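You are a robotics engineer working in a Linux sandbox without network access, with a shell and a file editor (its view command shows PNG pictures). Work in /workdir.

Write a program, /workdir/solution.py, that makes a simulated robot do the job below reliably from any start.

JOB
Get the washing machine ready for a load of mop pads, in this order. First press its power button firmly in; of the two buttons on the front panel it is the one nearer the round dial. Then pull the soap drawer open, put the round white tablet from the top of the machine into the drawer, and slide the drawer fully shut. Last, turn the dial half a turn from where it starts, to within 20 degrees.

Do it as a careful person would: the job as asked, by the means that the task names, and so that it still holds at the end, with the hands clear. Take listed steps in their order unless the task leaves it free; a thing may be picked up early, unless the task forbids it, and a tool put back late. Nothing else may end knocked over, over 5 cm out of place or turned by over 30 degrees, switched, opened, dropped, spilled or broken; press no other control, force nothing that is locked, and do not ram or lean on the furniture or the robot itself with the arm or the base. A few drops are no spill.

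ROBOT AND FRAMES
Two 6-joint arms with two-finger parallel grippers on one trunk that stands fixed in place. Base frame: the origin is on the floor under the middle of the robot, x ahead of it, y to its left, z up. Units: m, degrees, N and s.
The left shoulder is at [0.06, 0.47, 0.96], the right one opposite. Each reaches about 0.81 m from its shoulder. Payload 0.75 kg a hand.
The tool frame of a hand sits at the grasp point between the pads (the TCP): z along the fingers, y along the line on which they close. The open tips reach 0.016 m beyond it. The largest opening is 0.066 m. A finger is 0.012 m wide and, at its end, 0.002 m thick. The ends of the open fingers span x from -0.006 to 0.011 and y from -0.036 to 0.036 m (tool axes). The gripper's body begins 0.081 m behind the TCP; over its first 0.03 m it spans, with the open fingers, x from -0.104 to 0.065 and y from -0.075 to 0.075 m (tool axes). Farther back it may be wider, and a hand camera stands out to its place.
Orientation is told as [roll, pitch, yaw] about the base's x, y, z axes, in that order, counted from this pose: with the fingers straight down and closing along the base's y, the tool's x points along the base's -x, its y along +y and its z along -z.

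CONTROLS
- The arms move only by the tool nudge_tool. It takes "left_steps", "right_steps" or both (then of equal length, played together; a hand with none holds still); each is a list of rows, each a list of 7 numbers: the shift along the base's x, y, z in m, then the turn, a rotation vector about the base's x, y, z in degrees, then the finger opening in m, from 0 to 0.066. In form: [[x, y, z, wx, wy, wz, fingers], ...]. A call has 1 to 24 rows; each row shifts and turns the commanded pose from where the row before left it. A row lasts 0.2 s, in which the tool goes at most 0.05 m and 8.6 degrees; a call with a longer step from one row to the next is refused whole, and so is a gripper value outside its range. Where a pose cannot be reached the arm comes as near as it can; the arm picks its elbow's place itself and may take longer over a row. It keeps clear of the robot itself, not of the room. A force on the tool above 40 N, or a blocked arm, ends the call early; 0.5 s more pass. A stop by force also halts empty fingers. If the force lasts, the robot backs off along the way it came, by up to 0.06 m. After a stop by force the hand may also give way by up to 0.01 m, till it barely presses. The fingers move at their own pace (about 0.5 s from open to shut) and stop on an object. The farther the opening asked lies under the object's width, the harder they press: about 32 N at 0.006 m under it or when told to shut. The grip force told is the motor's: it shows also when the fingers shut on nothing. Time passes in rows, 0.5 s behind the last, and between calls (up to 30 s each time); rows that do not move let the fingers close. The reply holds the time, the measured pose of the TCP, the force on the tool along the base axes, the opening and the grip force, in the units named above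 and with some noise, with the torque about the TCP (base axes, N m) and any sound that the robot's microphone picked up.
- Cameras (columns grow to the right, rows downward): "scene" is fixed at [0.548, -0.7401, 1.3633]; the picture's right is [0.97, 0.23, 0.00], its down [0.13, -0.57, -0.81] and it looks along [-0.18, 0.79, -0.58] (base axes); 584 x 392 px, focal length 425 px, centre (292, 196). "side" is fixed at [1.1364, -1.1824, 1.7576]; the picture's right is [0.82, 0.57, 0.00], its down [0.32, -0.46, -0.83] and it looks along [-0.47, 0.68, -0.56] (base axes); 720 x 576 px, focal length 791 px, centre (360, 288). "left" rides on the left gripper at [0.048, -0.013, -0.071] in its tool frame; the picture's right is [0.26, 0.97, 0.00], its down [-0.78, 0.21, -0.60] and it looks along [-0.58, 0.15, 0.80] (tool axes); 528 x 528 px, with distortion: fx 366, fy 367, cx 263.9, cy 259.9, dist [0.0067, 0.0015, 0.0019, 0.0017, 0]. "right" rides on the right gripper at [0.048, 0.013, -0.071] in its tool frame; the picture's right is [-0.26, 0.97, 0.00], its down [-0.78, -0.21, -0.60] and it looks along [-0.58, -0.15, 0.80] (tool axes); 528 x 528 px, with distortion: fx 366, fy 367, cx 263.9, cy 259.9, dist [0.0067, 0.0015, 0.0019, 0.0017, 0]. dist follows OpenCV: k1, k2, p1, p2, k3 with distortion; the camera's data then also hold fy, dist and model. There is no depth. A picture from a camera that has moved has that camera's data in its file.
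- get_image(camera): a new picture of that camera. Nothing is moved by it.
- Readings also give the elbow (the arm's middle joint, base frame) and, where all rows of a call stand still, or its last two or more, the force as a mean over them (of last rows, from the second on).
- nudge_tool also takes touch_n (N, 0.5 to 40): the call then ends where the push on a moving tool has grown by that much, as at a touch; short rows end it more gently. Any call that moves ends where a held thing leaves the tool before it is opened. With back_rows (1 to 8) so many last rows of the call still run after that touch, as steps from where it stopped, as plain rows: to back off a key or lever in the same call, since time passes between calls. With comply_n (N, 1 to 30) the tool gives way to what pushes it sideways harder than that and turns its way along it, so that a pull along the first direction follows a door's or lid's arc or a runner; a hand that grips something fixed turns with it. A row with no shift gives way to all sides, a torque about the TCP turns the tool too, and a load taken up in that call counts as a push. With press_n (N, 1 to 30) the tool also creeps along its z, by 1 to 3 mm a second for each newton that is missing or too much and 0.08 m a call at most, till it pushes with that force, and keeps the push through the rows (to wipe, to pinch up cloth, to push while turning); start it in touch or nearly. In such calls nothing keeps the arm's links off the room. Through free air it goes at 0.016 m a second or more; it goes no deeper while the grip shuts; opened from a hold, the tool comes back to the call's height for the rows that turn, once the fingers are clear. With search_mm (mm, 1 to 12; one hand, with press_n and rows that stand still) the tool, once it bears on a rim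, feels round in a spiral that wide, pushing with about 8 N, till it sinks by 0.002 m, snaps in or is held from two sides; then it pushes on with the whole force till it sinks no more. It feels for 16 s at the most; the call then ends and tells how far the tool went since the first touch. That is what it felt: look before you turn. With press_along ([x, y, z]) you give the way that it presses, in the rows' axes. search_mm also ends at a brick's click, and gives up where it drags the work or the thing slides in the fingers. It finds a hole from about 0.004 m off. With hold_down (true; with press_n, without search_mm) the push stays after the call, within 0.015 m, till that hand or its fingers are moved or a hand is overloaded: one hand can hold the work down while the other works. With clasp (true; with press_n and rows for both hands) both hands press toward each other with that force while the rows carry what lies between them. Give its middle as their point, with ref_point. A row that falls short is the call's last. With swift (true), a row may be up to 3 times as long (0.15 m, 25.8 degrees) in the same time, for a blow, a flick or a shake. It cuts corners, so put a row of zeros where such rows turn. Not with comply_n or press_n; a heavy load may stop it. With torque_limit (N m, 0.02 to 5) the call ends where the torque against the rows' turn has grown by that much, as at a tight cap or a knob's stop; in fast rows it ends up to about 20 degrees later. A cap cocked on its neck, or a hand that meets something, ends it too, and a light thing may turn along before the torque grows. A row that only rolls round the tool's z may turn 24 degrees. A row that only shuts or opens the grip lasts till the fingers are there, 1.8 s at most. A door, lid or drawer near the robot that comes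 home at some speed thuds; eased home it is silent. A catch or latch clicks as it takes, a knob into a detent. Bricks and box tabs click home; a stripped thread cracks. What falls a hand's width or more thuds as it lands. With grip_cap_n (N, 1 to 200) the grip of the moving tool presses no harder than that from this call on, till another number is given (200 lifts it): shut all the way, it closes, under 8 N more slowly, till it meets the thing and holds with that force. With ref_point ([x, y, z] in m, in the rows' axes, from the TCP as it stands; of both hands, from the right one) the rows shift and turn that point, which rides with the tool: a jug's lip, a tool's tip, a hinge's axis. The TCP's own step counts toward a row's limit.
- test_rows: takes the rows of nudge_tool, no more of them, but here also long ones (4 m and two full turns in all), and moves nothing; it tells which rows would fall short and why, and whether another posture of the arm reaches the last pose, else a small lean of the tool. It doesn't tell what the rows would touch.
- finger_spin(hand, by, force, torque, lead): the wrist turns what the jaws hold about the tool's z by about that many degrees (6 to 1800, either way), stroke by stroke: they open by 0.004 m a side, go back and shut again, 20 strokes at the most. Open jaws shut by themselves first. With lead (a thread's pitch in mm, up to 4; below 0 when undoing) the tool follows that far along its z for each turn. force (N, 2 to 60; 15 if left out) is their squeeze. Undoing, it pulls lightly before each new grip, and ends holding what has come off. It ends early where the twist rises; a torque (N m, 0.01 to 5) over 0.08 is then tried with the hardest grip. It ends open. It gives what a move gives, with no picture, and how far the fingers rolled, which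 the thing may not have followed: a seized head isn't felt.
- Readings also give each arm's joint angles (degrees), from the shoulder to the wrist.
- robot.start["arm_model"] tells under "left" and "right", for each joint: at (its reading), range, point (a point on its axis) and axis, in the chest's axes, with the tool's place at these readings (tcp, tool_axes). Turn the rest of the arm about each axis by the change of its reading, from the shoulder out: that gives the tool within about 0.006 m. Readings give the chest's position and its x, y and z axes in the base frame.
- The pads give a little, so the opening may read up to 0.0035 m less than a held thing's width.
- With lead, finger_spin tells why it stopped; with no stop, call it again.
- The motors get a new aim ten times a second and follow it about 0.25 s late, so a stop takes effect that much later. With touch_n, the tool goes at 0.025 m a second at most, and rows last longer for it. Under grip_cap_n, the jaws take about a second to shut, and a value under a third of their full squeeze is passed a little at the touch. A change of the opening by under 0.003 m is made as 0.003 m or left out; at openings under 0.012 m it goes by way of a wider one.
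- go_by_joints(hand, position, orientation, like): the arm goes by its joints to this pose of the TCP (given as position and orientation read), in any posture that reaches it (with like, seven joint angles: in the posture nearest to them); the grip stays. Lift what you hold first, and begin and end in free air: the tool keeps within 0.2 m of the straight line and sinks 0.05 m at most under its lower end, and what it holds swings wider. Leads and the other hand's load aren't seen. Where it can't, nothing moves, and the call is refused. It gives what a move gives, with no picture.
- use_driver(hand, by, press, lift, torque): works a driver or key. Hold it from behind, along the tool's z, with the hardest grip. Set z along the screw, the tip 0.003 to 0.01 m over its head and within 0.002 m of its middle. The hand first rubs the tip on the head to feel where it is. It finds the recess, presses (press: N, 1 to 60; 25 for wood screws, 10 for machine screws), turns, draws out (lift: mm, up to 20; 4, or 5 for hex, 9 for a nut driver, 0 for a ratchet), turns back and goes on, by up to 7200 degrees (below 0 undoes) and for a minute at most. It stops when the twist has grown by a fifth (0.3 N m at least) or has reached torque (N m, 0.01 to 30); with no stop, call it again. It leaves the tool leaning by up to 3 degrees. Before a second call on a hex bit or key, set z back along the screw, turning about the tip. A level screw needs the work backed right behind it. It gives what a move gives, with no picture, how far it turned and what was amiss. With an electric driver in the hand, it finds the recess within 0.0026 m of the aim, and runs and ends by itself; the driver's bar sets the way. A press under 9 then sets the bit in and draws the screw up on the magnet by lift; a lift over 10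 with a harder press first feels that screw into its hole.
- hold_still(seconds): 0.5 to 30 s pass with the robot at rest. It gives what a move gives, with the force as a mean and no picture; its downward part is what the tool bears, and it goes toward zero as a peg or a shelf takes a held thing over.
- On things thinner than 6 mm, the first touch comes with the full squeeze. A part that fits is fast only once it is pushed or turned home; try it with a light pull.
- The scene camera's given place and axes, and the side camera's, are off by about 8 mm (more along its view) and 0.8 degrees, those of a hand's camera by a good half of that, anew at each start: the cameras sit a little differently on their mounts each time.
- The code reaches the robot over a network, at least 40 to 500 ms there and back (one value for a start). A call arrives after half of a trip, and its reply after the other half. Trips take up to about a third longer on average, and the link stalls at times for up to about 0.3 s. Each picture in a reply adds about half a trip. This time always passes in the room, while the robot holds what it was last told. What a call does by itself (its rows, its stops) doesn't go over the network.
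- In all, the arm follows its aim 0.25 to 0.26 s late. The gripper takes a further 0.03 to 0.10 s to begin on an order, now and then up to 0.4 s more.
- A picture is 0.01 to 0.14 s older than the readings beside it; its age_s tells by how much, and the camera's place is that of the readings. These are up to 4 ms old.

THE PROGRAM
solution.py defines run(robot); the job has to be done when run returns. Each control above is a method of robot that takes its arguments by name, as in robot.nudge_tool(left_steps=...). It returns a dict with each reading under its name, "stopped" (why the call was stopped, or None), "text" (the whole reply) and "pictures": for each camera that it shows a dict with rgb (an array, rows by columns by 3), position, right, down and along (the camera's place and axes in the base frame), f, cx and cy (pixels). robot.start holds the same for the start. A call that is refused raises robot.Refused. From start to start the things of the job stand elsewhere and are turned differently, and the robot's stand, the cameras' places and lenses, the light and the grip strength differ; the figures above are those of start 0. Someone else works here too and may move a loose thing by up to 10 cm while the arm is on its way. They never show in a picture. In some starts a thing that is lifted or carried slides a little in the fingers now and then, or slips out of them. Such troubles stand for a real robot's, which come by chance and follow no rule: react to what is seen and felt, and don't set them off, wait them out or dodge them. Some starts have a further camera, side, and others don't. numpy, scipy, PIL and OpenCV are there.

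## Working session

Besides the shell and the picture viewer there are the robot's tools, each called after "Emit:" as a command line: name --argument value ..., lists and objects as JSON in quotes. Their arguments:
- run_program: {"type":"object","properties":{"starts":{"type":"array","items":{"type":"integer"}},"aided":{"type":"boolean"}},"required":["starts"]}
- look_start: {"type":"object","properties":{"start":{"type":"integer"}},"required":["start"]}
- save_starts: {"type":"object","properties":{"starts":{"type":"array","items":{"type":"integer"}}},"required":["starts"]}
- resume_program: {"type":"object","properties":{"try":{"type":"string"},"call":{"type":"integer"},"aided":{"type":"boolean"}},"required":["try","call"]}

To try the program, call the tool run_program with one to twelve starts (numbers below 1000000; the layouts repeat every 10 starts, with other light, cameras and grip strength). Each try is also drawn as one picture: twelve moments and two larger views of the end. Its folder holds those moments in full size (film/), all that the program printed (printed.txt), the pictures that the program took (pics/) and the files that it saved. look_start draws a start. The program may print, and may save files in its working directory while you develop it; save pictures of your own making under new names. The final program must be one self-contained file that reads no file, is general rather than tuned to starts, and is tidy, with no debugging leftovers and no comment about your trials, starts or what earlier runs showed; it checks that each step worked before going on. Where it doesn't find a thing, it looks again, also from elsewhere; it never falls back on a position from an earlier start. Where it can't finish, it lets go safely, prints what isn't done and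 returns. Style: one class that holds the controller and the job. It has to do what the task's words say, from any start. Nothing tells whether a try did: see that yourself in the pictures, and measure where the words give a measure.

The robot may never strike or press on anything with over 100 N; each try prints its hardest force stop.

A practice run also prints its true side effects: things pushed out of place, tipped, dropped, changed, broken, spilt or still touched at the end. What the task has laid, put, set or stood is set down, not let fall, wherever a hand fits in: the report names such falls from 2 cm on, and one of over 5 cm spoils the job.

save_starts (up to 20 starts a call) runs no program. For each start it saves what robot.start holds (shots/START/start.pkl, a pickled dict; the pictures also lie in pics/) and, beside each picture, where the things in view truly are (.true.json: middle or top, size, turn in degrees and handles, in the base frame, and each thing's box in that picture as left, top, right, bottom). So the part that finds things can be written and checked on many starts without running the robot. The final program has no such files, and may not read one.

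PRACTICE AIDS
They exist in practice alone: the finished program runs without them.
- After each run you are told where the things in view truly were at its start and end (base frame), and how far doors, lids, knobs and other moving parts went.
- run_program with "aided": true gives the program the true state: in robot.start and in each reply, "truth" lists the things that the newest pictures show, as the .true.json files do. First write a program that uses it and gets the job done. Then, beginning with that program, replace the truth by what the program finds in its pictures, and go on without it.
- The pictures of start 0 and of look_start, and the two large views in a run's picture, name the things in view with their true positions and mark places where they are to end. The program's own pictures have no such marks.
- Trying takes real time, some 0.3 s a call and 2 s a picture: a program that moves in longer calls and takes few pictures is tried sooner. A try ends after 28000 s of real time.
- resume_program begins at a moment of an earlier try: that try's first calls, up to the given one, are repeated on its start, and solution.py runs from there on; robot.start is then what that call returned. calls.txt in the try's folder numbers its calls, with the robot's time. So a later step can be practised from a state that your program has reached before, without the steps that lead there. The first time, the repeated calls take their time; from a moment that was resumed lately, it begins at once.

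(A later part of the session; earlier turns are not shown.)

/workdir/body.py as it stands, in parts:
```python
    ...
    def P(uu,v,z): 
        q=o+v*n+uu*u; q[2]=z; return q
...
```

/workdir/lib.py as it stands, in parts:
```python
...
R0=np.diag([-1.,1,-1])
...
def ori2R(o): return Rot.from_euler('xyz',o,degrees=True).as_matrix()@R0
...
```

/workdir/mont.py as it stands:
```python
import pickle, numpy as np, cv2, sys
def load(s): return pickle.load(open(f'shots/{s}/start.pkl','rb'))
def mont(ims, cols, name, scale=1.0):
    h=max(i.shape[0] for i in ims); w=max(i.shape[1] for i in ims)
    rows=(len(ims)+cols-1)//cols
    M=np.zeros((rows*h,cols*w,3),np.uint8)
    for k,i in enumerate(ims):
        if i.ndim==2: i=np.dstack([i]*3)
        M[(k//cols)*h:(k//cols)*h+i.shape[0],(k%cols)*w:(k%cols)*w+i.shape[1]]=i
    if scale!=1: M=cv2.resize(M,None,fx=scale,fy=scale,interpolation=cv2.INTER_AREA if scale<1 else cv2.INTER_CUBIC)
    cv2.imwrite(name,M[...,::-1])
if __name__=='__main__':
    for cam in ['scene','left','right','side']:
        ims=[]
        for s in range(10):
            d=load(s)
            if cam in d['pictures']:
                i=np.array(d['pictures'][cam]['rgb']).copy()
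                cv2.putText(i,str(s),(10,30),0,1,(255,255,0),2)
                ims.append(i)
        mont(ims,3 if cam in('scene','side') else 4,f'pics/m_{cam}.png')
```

View /workdir/pics/m.png

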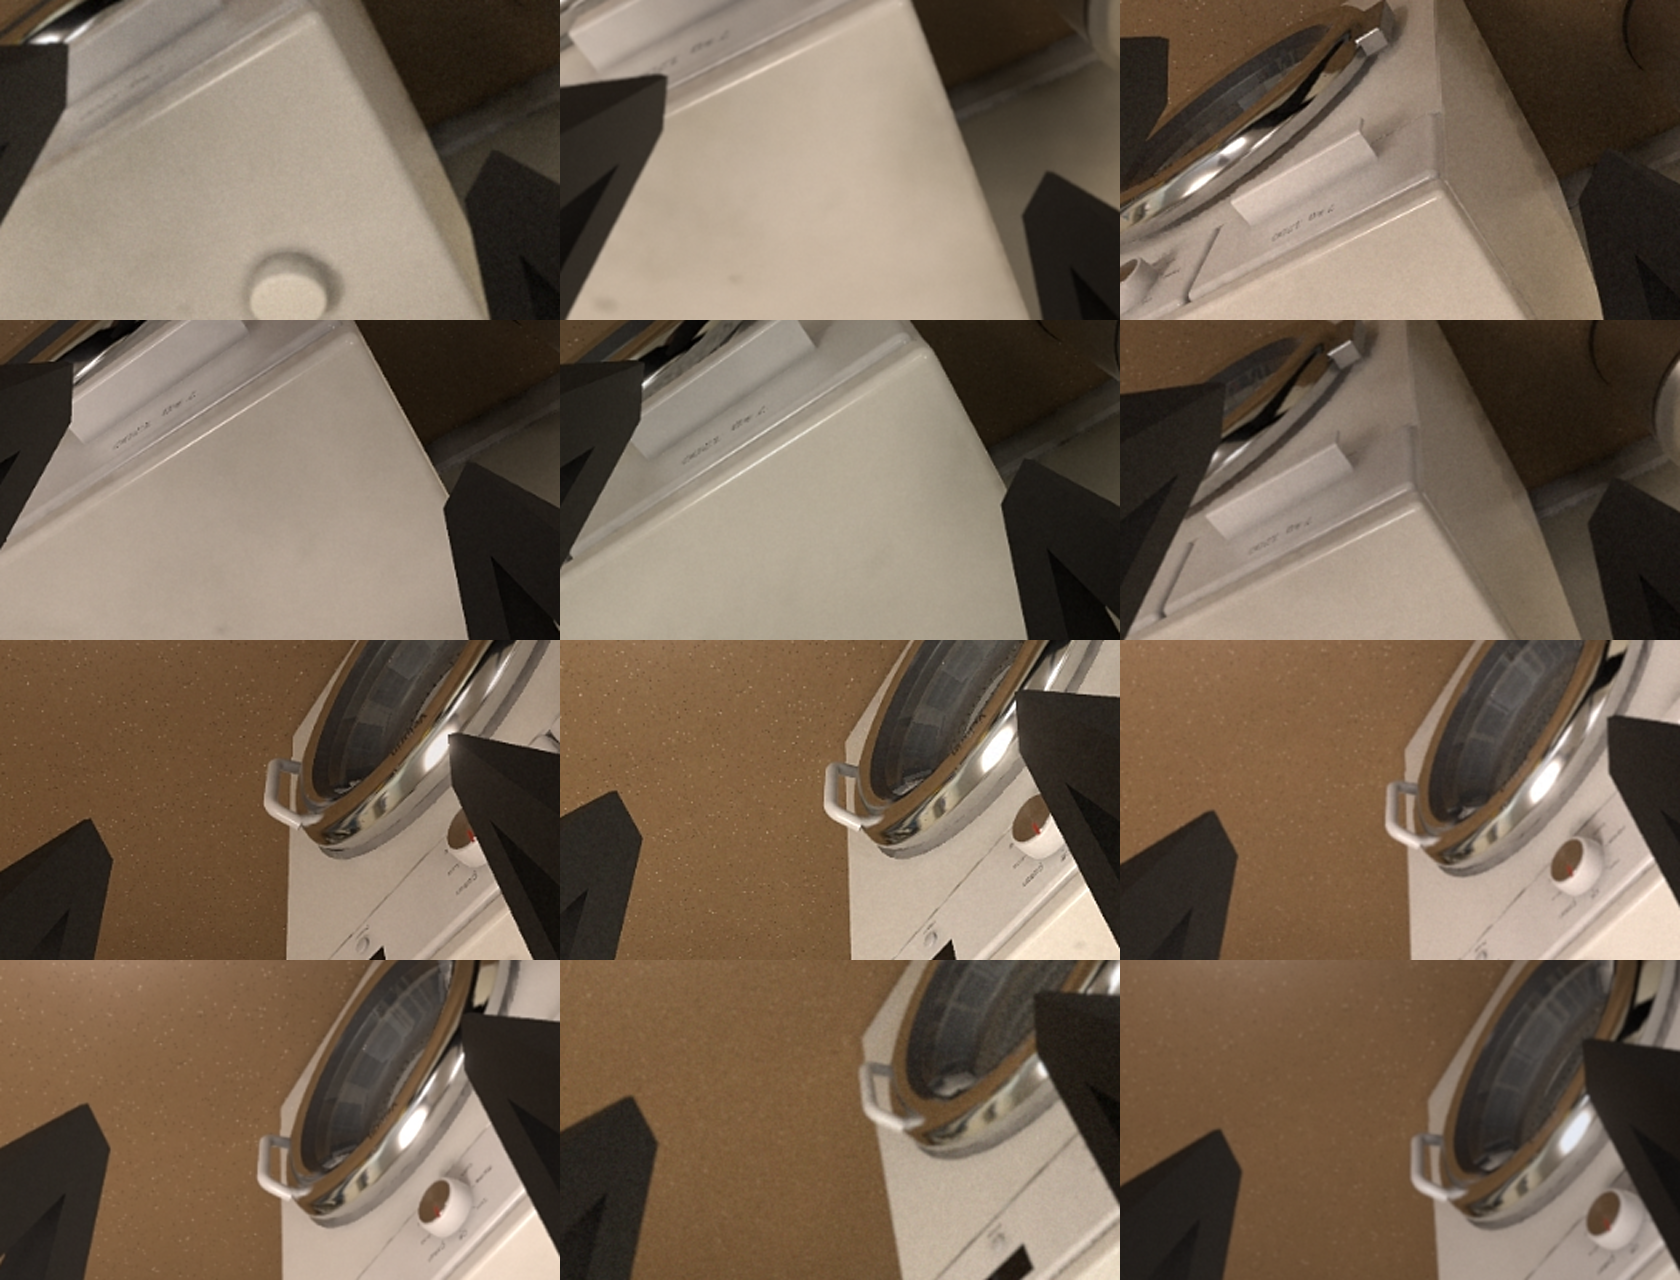

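```bash
cd /workdir; cat > trk.py <<'E'
import numpy as np, cv2
from types import SimpleNamespace as NS
from scipy.spatial.transform import Rotation as Rot
from lib import ori2R
BINS=16
def rv(w): return Rot.from_rotvec(w).as_matrix()
def make_view(p):
    K=np.array([[p['f'],0,p['cx']],[0,p.get('fy',p['f']),p['cy']],[0,0,1.]])
    rgb=np.ascontiguousarray(p['rgb'],dtype=np.uint8)
    if 'dist' in p:
        mx,my=cv2.initUndistortRectifyMap(K,np.array(p['dist'],float),None,K,rgb.shape[1::-1],cv2.CV_32F)
        rgb=cv2.remap(rgb,mx,my,cv2.INTER_LINEAR,borderMode=cv2.BORDER_REPLICATE)
    R=Rot.from_matrix(np.column_stack([p['right'],p['down'],p['along']])).as_matrix()
    return NS(rgb=rgb,K=K,R=R,t=np.array(p['position'],float),free=np.ones(rgb.shape[:2],bool))
def white(rgb):
    l=np.log(cv2.GaussianBlur(rgb.astype(np.float32),(0,0),1.0)+25)
    return l[...,2]+0.8*(l[...,2]-l[...,0])
def bright(rgb):
    return np.log(cv2.GaussianBlur(rgb.astype(np.float32),(0,0),1.0)[...,:2].mean(2)+25)
def grads(v,img,thr=0.018):
    v.gx=cv2.Sobel(img,cv2.CV_32F,1,0)/8; v.gy=cv2.Sobel(img,cv2.CV_32F,0,1)/8
    gx=cv2.GaussianBlur(v.gx,(0,0),0.9); gy=cv2.GaussianBlur(v.gy,(0,0),0.9)
    e=cv2.Canny((gx*4000).astype(np.int16),(gy*4000).astype(np.int16),thr*2400,thr*4000,L2gradient=True)>0
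    e&=v.free
    ang=np.arctan2(-gy,-gx)*BINS/(2*np.pi)
    v.dt=[]
    for k in range(BINS):
        m=(e&(np.abs((ang-k+BINS/2)%BINS-BINS/2)<0.9)).astype(np.uint8)
        n,lab,st,_=cv2.connectedComponentsWithStats(m)
        keep=st[:,4]>=7; keep[0]=False
        v.dt.append(cv2.distanceTransform((~keep[lab]).astype(np.uint8),cv2.DIST_L2,3))
    v.dt=np.array(v.dt); v.e=e
def seg(a,b,dark,A,B=(0,0,0),sig=0.001,step=0.003,name=''):
    a=np.array(a,float);b=np.array(b,float); L=np.linalg.norm(b-a); n=max(2,int(round(L/step)))
    s=(np.arange(n)+.5)/n; P=a+np.outer(s,b-a); o=np.ones((n,1))
    return NS(P=P,T=o*(b-a)/n,D=o*dark,A=o*A,B=o*B,sig=sig,name=name)
def arc(c,r,sign,sig,n,a0=0,a1=360,name='',lean=0):
    a=np.radians(a0+(a1-a0)*(np.arange(n)+.5)/n); rad=np.c_[np.cos(a),0*a,np.sin(a)]; tan=np.c_[-np.sin(a),0*a,np.cos(a)]
    return NS(P=c+r*rad,T=tan*r*np.radians(a1-a0)/n,D=sign*rad,A=np.array([0,-1.,0])*(1-lean)+lean*rad,B=0*rad,sig=sig,name=name)
def join(parts):
    m=NS(**{k:np.vstack([getattr(p,k) for p in parts]) for k in 'PTDAB'})
    m.sig=np.concatenate([np.full(len(p.P),p.sig) for p in parts]); m.id=np.concatenate([np.full(len(p.P),i) for i,p in enumerate(parts)])
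    m.names=[p.name for p in parts]
    return m
def project(K,Y):
    return Y[...,:2]/np.maximum(Y[...,2:],1e-3)*[K[0,0],K[1,1]]+K[:2,2]
def sight(v,m,R,t,pad=0):
    """visible samples: index, pixel, unit normal to the dark side, length in px"""
    w=t-m.P; wl=np.linalg.norm(w,axis=1)
    Y=(m.P-t)@R; x=project(v.K,Y); H,W=v.free.shape
    a=(m.A*w).sum(1)/wl; b=(m.B*w).sum(1)/wl
    ok=((a>0)!=(b>0))&(Y[:,2]>0.02)&(x[:,0]>3-pad)&(x[:,0]<W-4+pad)&(x[:,1]>3-pad)&(x[:,1]<H-4+pad)
    ok&=(np.abs(m.B).sum(1)>0)|(a>0.15)
    i=np.flatnonzero(ok)
    if pad==0: i=i[v.free[x[i,1].astype(int),x[i,0].astype(int)]]
    tx=project(v.K,Y[i]+m.T[i]@R)-x[i]; ln=np.linalg.norm(tx,axis=1)+1e-9
    n=np.c_[-tx[:,1],tx[:,0]]/ln[:,None]
    n*=np.sign(((project(v.K,Y[i]+1e-4*m.D[i]@R)-x[i])*n).sum(1))[:,None]
    return i,x[i],n,ln
def search(v,m,R,t,S,rng,pad=40,taus=(24,16,11,8,5,3.5),N=1500):
    """cross-entropy search for the camera's offset (rotation, shift) with prior covariance S"""
    i,x,n,ln=sight(v,m,R,t,pad)
    if len(i)<10: return np.zeros(6),0
    w=ln*np.minimum(1,0.0015/m.sig[i])**0.5
    c=np.cumsum(w); j=np.searchsorted(c,np.linspace(0,c[-1],222)[1:-1]); i=i[j]; n=n[j]
    k=np.round(np.arctan2(n[:,1],n[:,0])*BINS/(2*np.pi)).astype(int)%BINS
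    H,W=v.free.shape; Si=np.linalg.inv(S); L=np.linalg.cholesky(S)
    def score(d,tau):
        Y=(m.P[i]-t-d[:,None,3:])@(rv(d[:,:3])@R); x=np.round(project(v.K,Y)).astype(int)
        ins=(x[...,0]>=0)&(x[...,0]<W)&(x[...,1]>=0)&(x[...,1]<H)
        xx=np.clip(x[...,0],0,W-1); yy=np.clip(x[...,1],0,H-1); ins&=v.free[yy,xx]
        s=np.where(ins,1/(1+(v.dt[k,yy,xx]/tau*2)**2),0.3)
        return s.mean(1)-0.004*((d@Si)*d).sum(1)
    d=rng.normal(size=(3*N,6))@L.T*1.1; d[0]=0
    for it,tau in enumerate(taus):
        s=score(d,tau); top=d[np.argsort(-s)[:60]]
        a=top[rng.integers(0,60,(3,N))]
        d=np.vstack([top,a[0]+0.35*(a[1]-a[2])*rng.normal(size=(N,1))+rng.normal(size=(N,6))@L.T*0.25*0.7**it])
    s=score(d,taus[-1]); return d[np.argmax(s)],s.max()
def match(v,x,n,r):
    o=np.arange(-r-1,r+1.5,1.0,dtype=np.float32); tn=np.c_[-n[:,1],n[:,0]]; g=0
    for s in (-2,0,2):
        q=(x+s*tn)[:,None]+o[None,:,None]*n[:,None]; q=q.astype(np.float32)
        g=g+np.stack([cv2.remap(a,q[...,0],q[...,1],cv2.INTER_LINEAR) for a in (v.gx,v.gy)],-1)/3
    gn=-(g*n[:,None]).sum(-1); gt=np.abs((g*tn[:,None]).sum(-1))
    c=gn[:,1:-1]; peak=(c>=gn[:,:-2])&(c>gn[:,2:])&(c>0.010)&(gt[:,1:-1]<0.45*c)
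    val=np.where(peak,np.sqrt(np.abs(c))*np.exp(-0.5*(o[1:-1]/(0.7*r))**2),0); j=val.argmax(1); a=np.arange(len(x))
    l,c,h=gn[a,j],gn[a,j+1],gn[a,j+2]
    return o[j+1]+np.clip(0.5*(l-h)/np.minimum(l-2*c+h,-1e-9),-.5,.5),val[a,j]>0
def jac(v,P,R,t,n):
    Y=(P-t)@R; f=np.array([v.K[0,0],v.K[1,1]])
    g=np.c_[n*f/Y[:,2:],-(n*f*Y[:,:2]).sum(1)/Y[:,2]**2]@R.T
    return np.c_[np.cross(g,P-t),-g],Y[:,2]
def refine(v,m,R0,t0,S,d,radii=(7,5,4,3,3)):
    Si=np.linalg.inv(S); out=None
    for r in radii:
        R,t=rv(d[:3])@R0,t0+d[3:]
        i,x,n,ln=sight(v,m,R,t)
        if len(i)<5: return None
        e,ok=match(v,x,n,r); J,z=jac(v,m.P[i],R,t,n)
        sg=np.hypot(m.sig[i]*v.K[0,0]/z,0.5)
        tot=np.bincount(m.id[i],ln*ok)[m.id[i]]
        w0=ok*ln/np.maximum(25,np.sqrt(25*tot))/sg**2; st=np.zeros(6)
        for _ in range(4):
            w=w0/(1+((e-J@st)/np.maximum(1.2*sg,0.3*r))**2); Hh=(J.T*w)@J
            st=np.linalg.solve(Hh+Si,(J.T*w)@e-Si@d)
        d=d+st; res=e-J@st; good=ok&(np.abs(res)<np.maximum(2*sg,1.5))
        out=NS(d=d,H=Hh,C=np.linalg.inv(Hh+Si),R=rv(d[:3])@R0,t=t0+d[3:],share=(ln*good).sum()/ln.sum(),px=(ln*good).sum(),i=i,x=x+e[:,None]*n,n=n,ok=ok,good=good,w=w,res=res,z=z,ln=ln)
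    return out
def draw(v,m,R,t,fit=None,k=1):
    im=cv2.resize(v.rgb,None,fx=k,fy=k,interpolation=cv2.INTER_CUBIC); fr=cv2.resize(v.free.astype(np.uint8),None,fx=k,fy=k,interpolation=0)>0
    im[~fr]=im[~fr]*0.7+np.array([0,0,70])
    i,x,n,ln=sight(v,m,R,t); good=set(fit.i[fit.good]) if fit else set()
    for a,b in zip(i,x): cv2.circle(im,tuple(int(q) for q in np.round((b+.5)*k-.5)),0 if k==1 else 1,(0,255,0) if a in good else (255,0,0),-1)
    return im
# fingers
FP=dict(xa=0.008,xb=-0.002,z=0.016,ta=0.001,ia=0.0,ax=0.3,ay=0.5,bx=0.33,by=0.08)
def finger_model(w,p=FP):
    parts=[]
    for s in (-1,1):
        a=np.array([p['xa'],s*(w/2+p['ia']),p['z']]); b=np.array([p['xb'],s*w/2,p['z']]); a2=a+[0,s*p['ta'],0]; N=(0,0,-1)
        parts+=[seg(a+.12*(b-a),b+.12*(a-b),(0,0,-1),N,sig=0.0002,step=0.0005,name='tip'),
                seg(a2+0.002*np.array([p['ax'],s*p['ay'],-1]),a2+0.025*np.array([p['ax'],s*p['ay'],-1]),(-1,0,0),N,sig=0.0003,step=0.001,name='outer'),
                seg(b+0.002*np.array([-p['bx'],s*p['by'],-1]),b+0.045*np.array([-p['bx'],s*p['by'],-1]),(0,s,0),N,sig=0.0003,step=0.001,name='inner')]
    return join(parts)
E
cat > fing.py <<'E'
from trk import *
from mont import load,mont
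from scipy.optimize import least_squares
import pickle,glob
np.set_printoptions(precision=4,suppress=True,linewidth=200)
rng=np.random.default_rng(0)
V=[]
for s in range(20):
    d=load(s)
    for h in ('left','right'):
        v=make_view(d['pictures'][h]); Rt=ori2R(d[h+'_orientation']); v.R=Rt.T@v.R; v.t=Rt.T@(v.t-d[h+'_position']); grads(v,bright(v.rgb)); v.tag=(s,h); V.append(v)
S=np.diag([np.radians(0.3)**2]*3+[0.003**2]*3)
p=dict(FP); keys=['xa','xb','ta','ax','ay','bx','by']
for it in range(4):
    m=finger_model(0.0659,p); fits=[]
    for v in V:
        d,sc=search(v,m,v.R,v.t,S,rng,N=400) if it in(0,2) else (v.fit.d,0)
        v.fit=refine(v,m,v.R,v.t,S,d,(9,6,4,3))
    def res(a):
        q=dict(p); q.update(zip(keys,a[:len(keys)])); mm=finger_model(0.0659,q); out=[]
        for k,v in enumerate(V):
            d=a[len(keys)+6*k:][:6]; f=v.fit
            idx=np.minimum(f.i,len(mm.P)-1)
            x=project(v.K,(mm.P[idx]-v.t-d[3:])@(rv(d[:3])@v.R))
            out+=[((x-f.x)*f.n).sum(1)*np.sqrt(f.w),d/np.sqrt(np.diag(S))]
        return np.concatenate(out)
    a=np.r_[[p[k] for k in keys],np.concatenate([v.fit.d for v in V])]
    r=least_squares(res,a,x_scale='jac',max_nfev=4)
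    p.update(zip(keys,r.x[:len(keys)]))
    D=r.x[len(keys):].reshape(-1,6)
    for v,d in zip(V,D): v.fit.d=d
    print({k:round(float(x),4) for k,x in p.items()},np.mean([v.fit.share for v in V]).round(3),np.min([v.fit.share for v in V]).round(3))
    print(D.mean(0),D.std(0),D[::2].mean(0),D[1::2].mean(0))
m=finger_model(0.0659,p)
mont([draw(v,m,v.fit.R,v.fit.t,v.fit,2)[200:800] for v in V[:4]],2,'pics/m.png',0.8)
E
time python3 fing.py
```

```text
{'xa': 0.008, 'xb': -0.002, 'z': 0.016, 'ta': 0.001, 'ia': 0.0, 'ax': 0.3, 'ay': 0.5, 'bx': 0.33, 'by': 0.08} 0.733 0.67
[-0.0004  0.0012  0.0002  0.0002  0.0004  0.0006] [0.0016 0.0009 0.0013 0.0034 0.0029 0.0036] [ 0.0007  0.0014 -0.0001 -0.0001  0.0001  0.0011] [-0.0014  0.0009  0.0004  0.0005  0.0007  0.0002]
{'xa': 0.008, 'xb': -0.002, 'z': 0.016, 'ta': 0.001, 'ia': 0.0, 'ax': 0.3, 'ay': 0.5, 'bx': 0.33, 'by': 0.08} 0.733 0.661
[-0.0003  0.0012  0.0001  0.0002  0.0004  0.0005] [0.0016 0.0008 0.0014 0.0034 0.0029 0.0037] [ 0.0006  0.0014 -0.     -0.0001  0.0001  0.001 ] [-0.0013  0.001   0.0003  0.0004  0.0007  0.    ]
{'xa': 0.008, 'xb': -0.002, 'z': 0.016, 'ta': 0.001, 'ia': 0.0, 'ax': 0.3, 'ay': 0.5, 'bx': 0.33, 'by': 0.08} 0.735 0.684
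[-0.0004  0.0012  0.0002  0.0002  0.0004  0.0007] [0.0017 0.0009 0.0013 0.0034 0.0029 0.0035] [ 0.0007  0.0014 -0.0001 -0.0001  0.0001  0.0011] [-0.0014  0.0009  0.0004  0.0005  0.0007  0.0003]
{'xa': 0.008, 'xb': -0.002, 'z': 0.016, 'ta': 0.001, 'ia': 0.0, 'ax': 0.3, 'ay': 0.5, 'bx': 0.33, 'by': 0.08} 0.734 0.661
[-0.0003  0.0012  0.0002  0.0002  0.0004  0.0005] [0.0016 0.0008 0.0014 0.0034 0.0029 0.0037] [ 0.0006  0.0014 -0.     -0.0001  0.0001  0.001 ] [-0.0013  0.001   0.0004  0.0004  0.0007  0.    ]
real	0m12.431s
user	0m12.645s
sys	0m1.487s
```

View /workdir/pics/m.png

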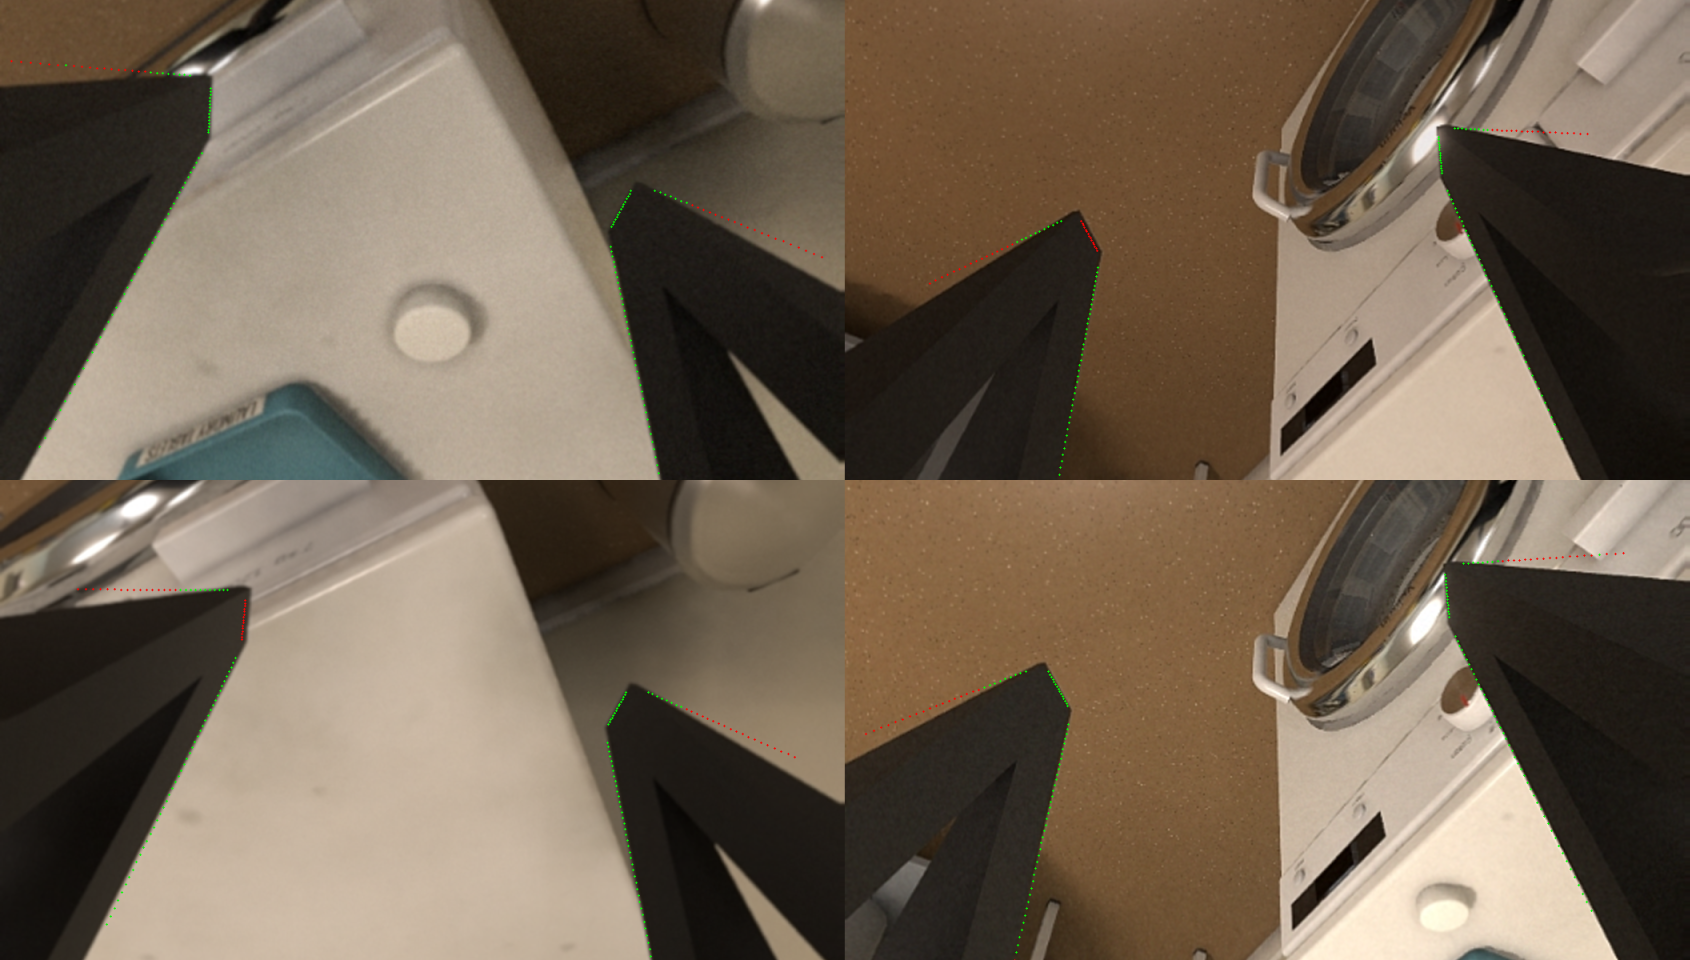

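```bash
cd /workdir; python3 - <<'E'
import re
s=open('trk.py').read()
s=s.replace("step=0.003,name=''):","n=30,name=''):").replace("; L=np.linalg.norm(b-a); n=max(2,int(round(L/step)))","")
s=s.replace("step=0.0005","n=14").replace("sig=0.0003,step=0.001,name='outer'","sig=0.0003,n=24,name='outer'").replace("step=0.001","n=44")
s+='''
def ba(V,build,p,keys,psig):
    """one Gauss-Newton step on the model's parameters, camera poses marginalised"""
    n=len(keys); Hp=np.diag([1/psig.get(k,0.02)**2 for k in keys]); bp=np.zeros(n); cache={}
    for v in V:
        f=v.fit
        if f is None: continue
        key=getattr(v,'state',None)
        if key not in cache:
            m0=build(p,key); dP=[]
            for k in keys:
                q=dict(p); q[k]+=1e-5; dP.append((build(q,key).P-m0.P)/1e-5)
            cache[key]=m0,np.array(dP)
        m0,dP=cache[key]
        J,z=jac(v,m0.P[f.i],f.R,f.t,f.n); Jp=np.einsum('kij,ij->ik',dP[:,f.i],-J[:,3:])
        Si=np.linalg.inv(v.S); A=(J.T*f.w)@J+Si; Bm=(J.T*f.w)@Jp; g=(J.T*f.w)@f.res-Si@f.d
        Hp+=(Jp.T*f.w)@Jp-Bm.T@np.linalg.solve(A,Bm); bp+=(Jp.T*f.w)@f.res-Bm.T@np.linalg.solve(A,g)
    st=np.linalg.solve(Hp,bp)
    for k,x in zip(keys,st): p[k]+=x
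    return dict(zip(keys,np.sqrt(np.diag(np.linalg.inv(Hp)))))
'''
open('trk.py','w').write(s)
s=open('fing.py').read()
s=s[:s.index("p=dict(FP)")]+'''
p=dict(FP); p.update(ay=0.42,ax=0.18); keys=['xa','xb','ta','ax','ay','bx','by','ia']
for it in range(8):
    m=finger_model(0.0659,p)
    for v in V:
        v.S=S
        d,sc=search(v,m,v.R,v.t,S,rng,N=400) if it in(0,4) else (v.fit.d,0)
        v.fit=refine(v,m,v.R,v.t,S,d,(12,9,6,6) if it<4 else (6,4,3))
    D=np.array([v.fit.d for v in V])
    sd=ba(V,lambda q,_:finger_model(0.0659,q),p,keys,dict(ax=.1,ay=.1,bx=.1,by=.1,ia=0.0003))
    print({k:round(float(x),4) for k,x in p.items()},np.mean([v.fit.share for v in V]).round(3),np.min([v.fit.share for v in V]).round(3))
print(D.mean(0),D.std(0),D[::2].mean(0),D[1::2].mean(0)); print(sd); print(np.sqrt(np.diag(V[1].fit.C)))
m=finger_model(0.0659,p)
mont([draw(v,m,v.fit.R,v.fit.t,v.fit,2)[200:800] for v in V[:4]],2,'pics/m.png',0.6)
'''
open('fing.py','w').write(s)
E
time python3 fing.py
```

```text
{'xa': 0.0076, 'xb': -0.0021, 'z': 0.016, 'ta': 0.0019, 'ia': -0.0, 'ax': 0.1997, 'ay': 0.4291, 'bx': 0.3526, 'by': 0.0955} 0.972 0.89
{'xa': 0.0077, 'xb': -0.0022, 'z': 0.016, 'ta': 0.0018, 'ia': -0.0, 'ax': 0.1999, 'ay': 0.4366, 'bx': 0.3546, 'by': 0.0968} 0.973 0.908
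{'xa': 0.0077, 'xb': -0.0022, 'z': 0.016, 'ta': 0.0018, 'ia': -0.0001, 'ax': 0.1994, 'ay': 0.4387, 'bx': 0.3549, 'by': 0.097} 0.973 0.898
{'xa': 0.0077, 'xb': -0.0022, 'z': 0.016, 'ta': 0.0018, 'ia': -0.0001, 'ax': 0.1992, 'ay': 0.4394, 'bx': 0.3549, 'by': 0.097} 0.972 0.889
{'xa': 0.0078, 'xb': -0.0021, 'z': 0.016, 'ta': 0.0015, 'ia': -0.0, 'ax': 0.1986, 'ay': 0.4416, 'bx': 0.3526, 'by': 0.0958} 0.971 0.895
{'xa': 0.0078, 'xb': -0.0021, 'z': 0.016, 'ta': 0.0015, 'ia': -0.0, 'ax': 0.1985, 'ay': 0.4416, 'bx': 0.3523, 'by': 0.0957} 0.973 0.915
{'xa': 0.0078, 'xb': -0.0021, 'z': 0.016, 'ta': 0.0015, 'ia': -0.0, 'ax': 0.1985, 'ay': 0.4416, 'bx': 0.3523, 'by': 0.0957} 0.973 0.915
{'xa': 0.0078, 'xb': -0.0021, 'z': 0.016, 'ta': 0.0015, 'ia': -0.0, 'ax': 0.1985, 'ay': 0.4416, 'bx': 0.3523, 'by': 0.0957} 0.973 0.915
[-0.0001 -0.     -0.0004 -0.      0.0004 -0.0001] [0.0023 0.0009 0.0029 0.0035 0.003  0.0039] [ 0.0001  0.0002 -0.0005 -0.0002 -0.0001  0.0005] [-0.0003 -0.0002 -0.0003  0.0002  0.0008 -0.0006]
{'xa': np.float64(0.0005799362320021899), 'xb': np.float64(0.000492602778537399), 'ta': np.float64(0.0009685711100195381), 'ax': np.float64(0.01643472349148835), 'ay': np.float64(0.04912100719916754), 'bx': np.float64(0.010576545624763714), 'by': np.float64(0.0051716458232158435), 'ia': np.float64(0.00011220031309458248)}
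[0.0042 0.0049 0.004  0.0004 0.0005 0.0005]
real	0m10.324s
user	0m9.266s
sys	0m1.378s
```

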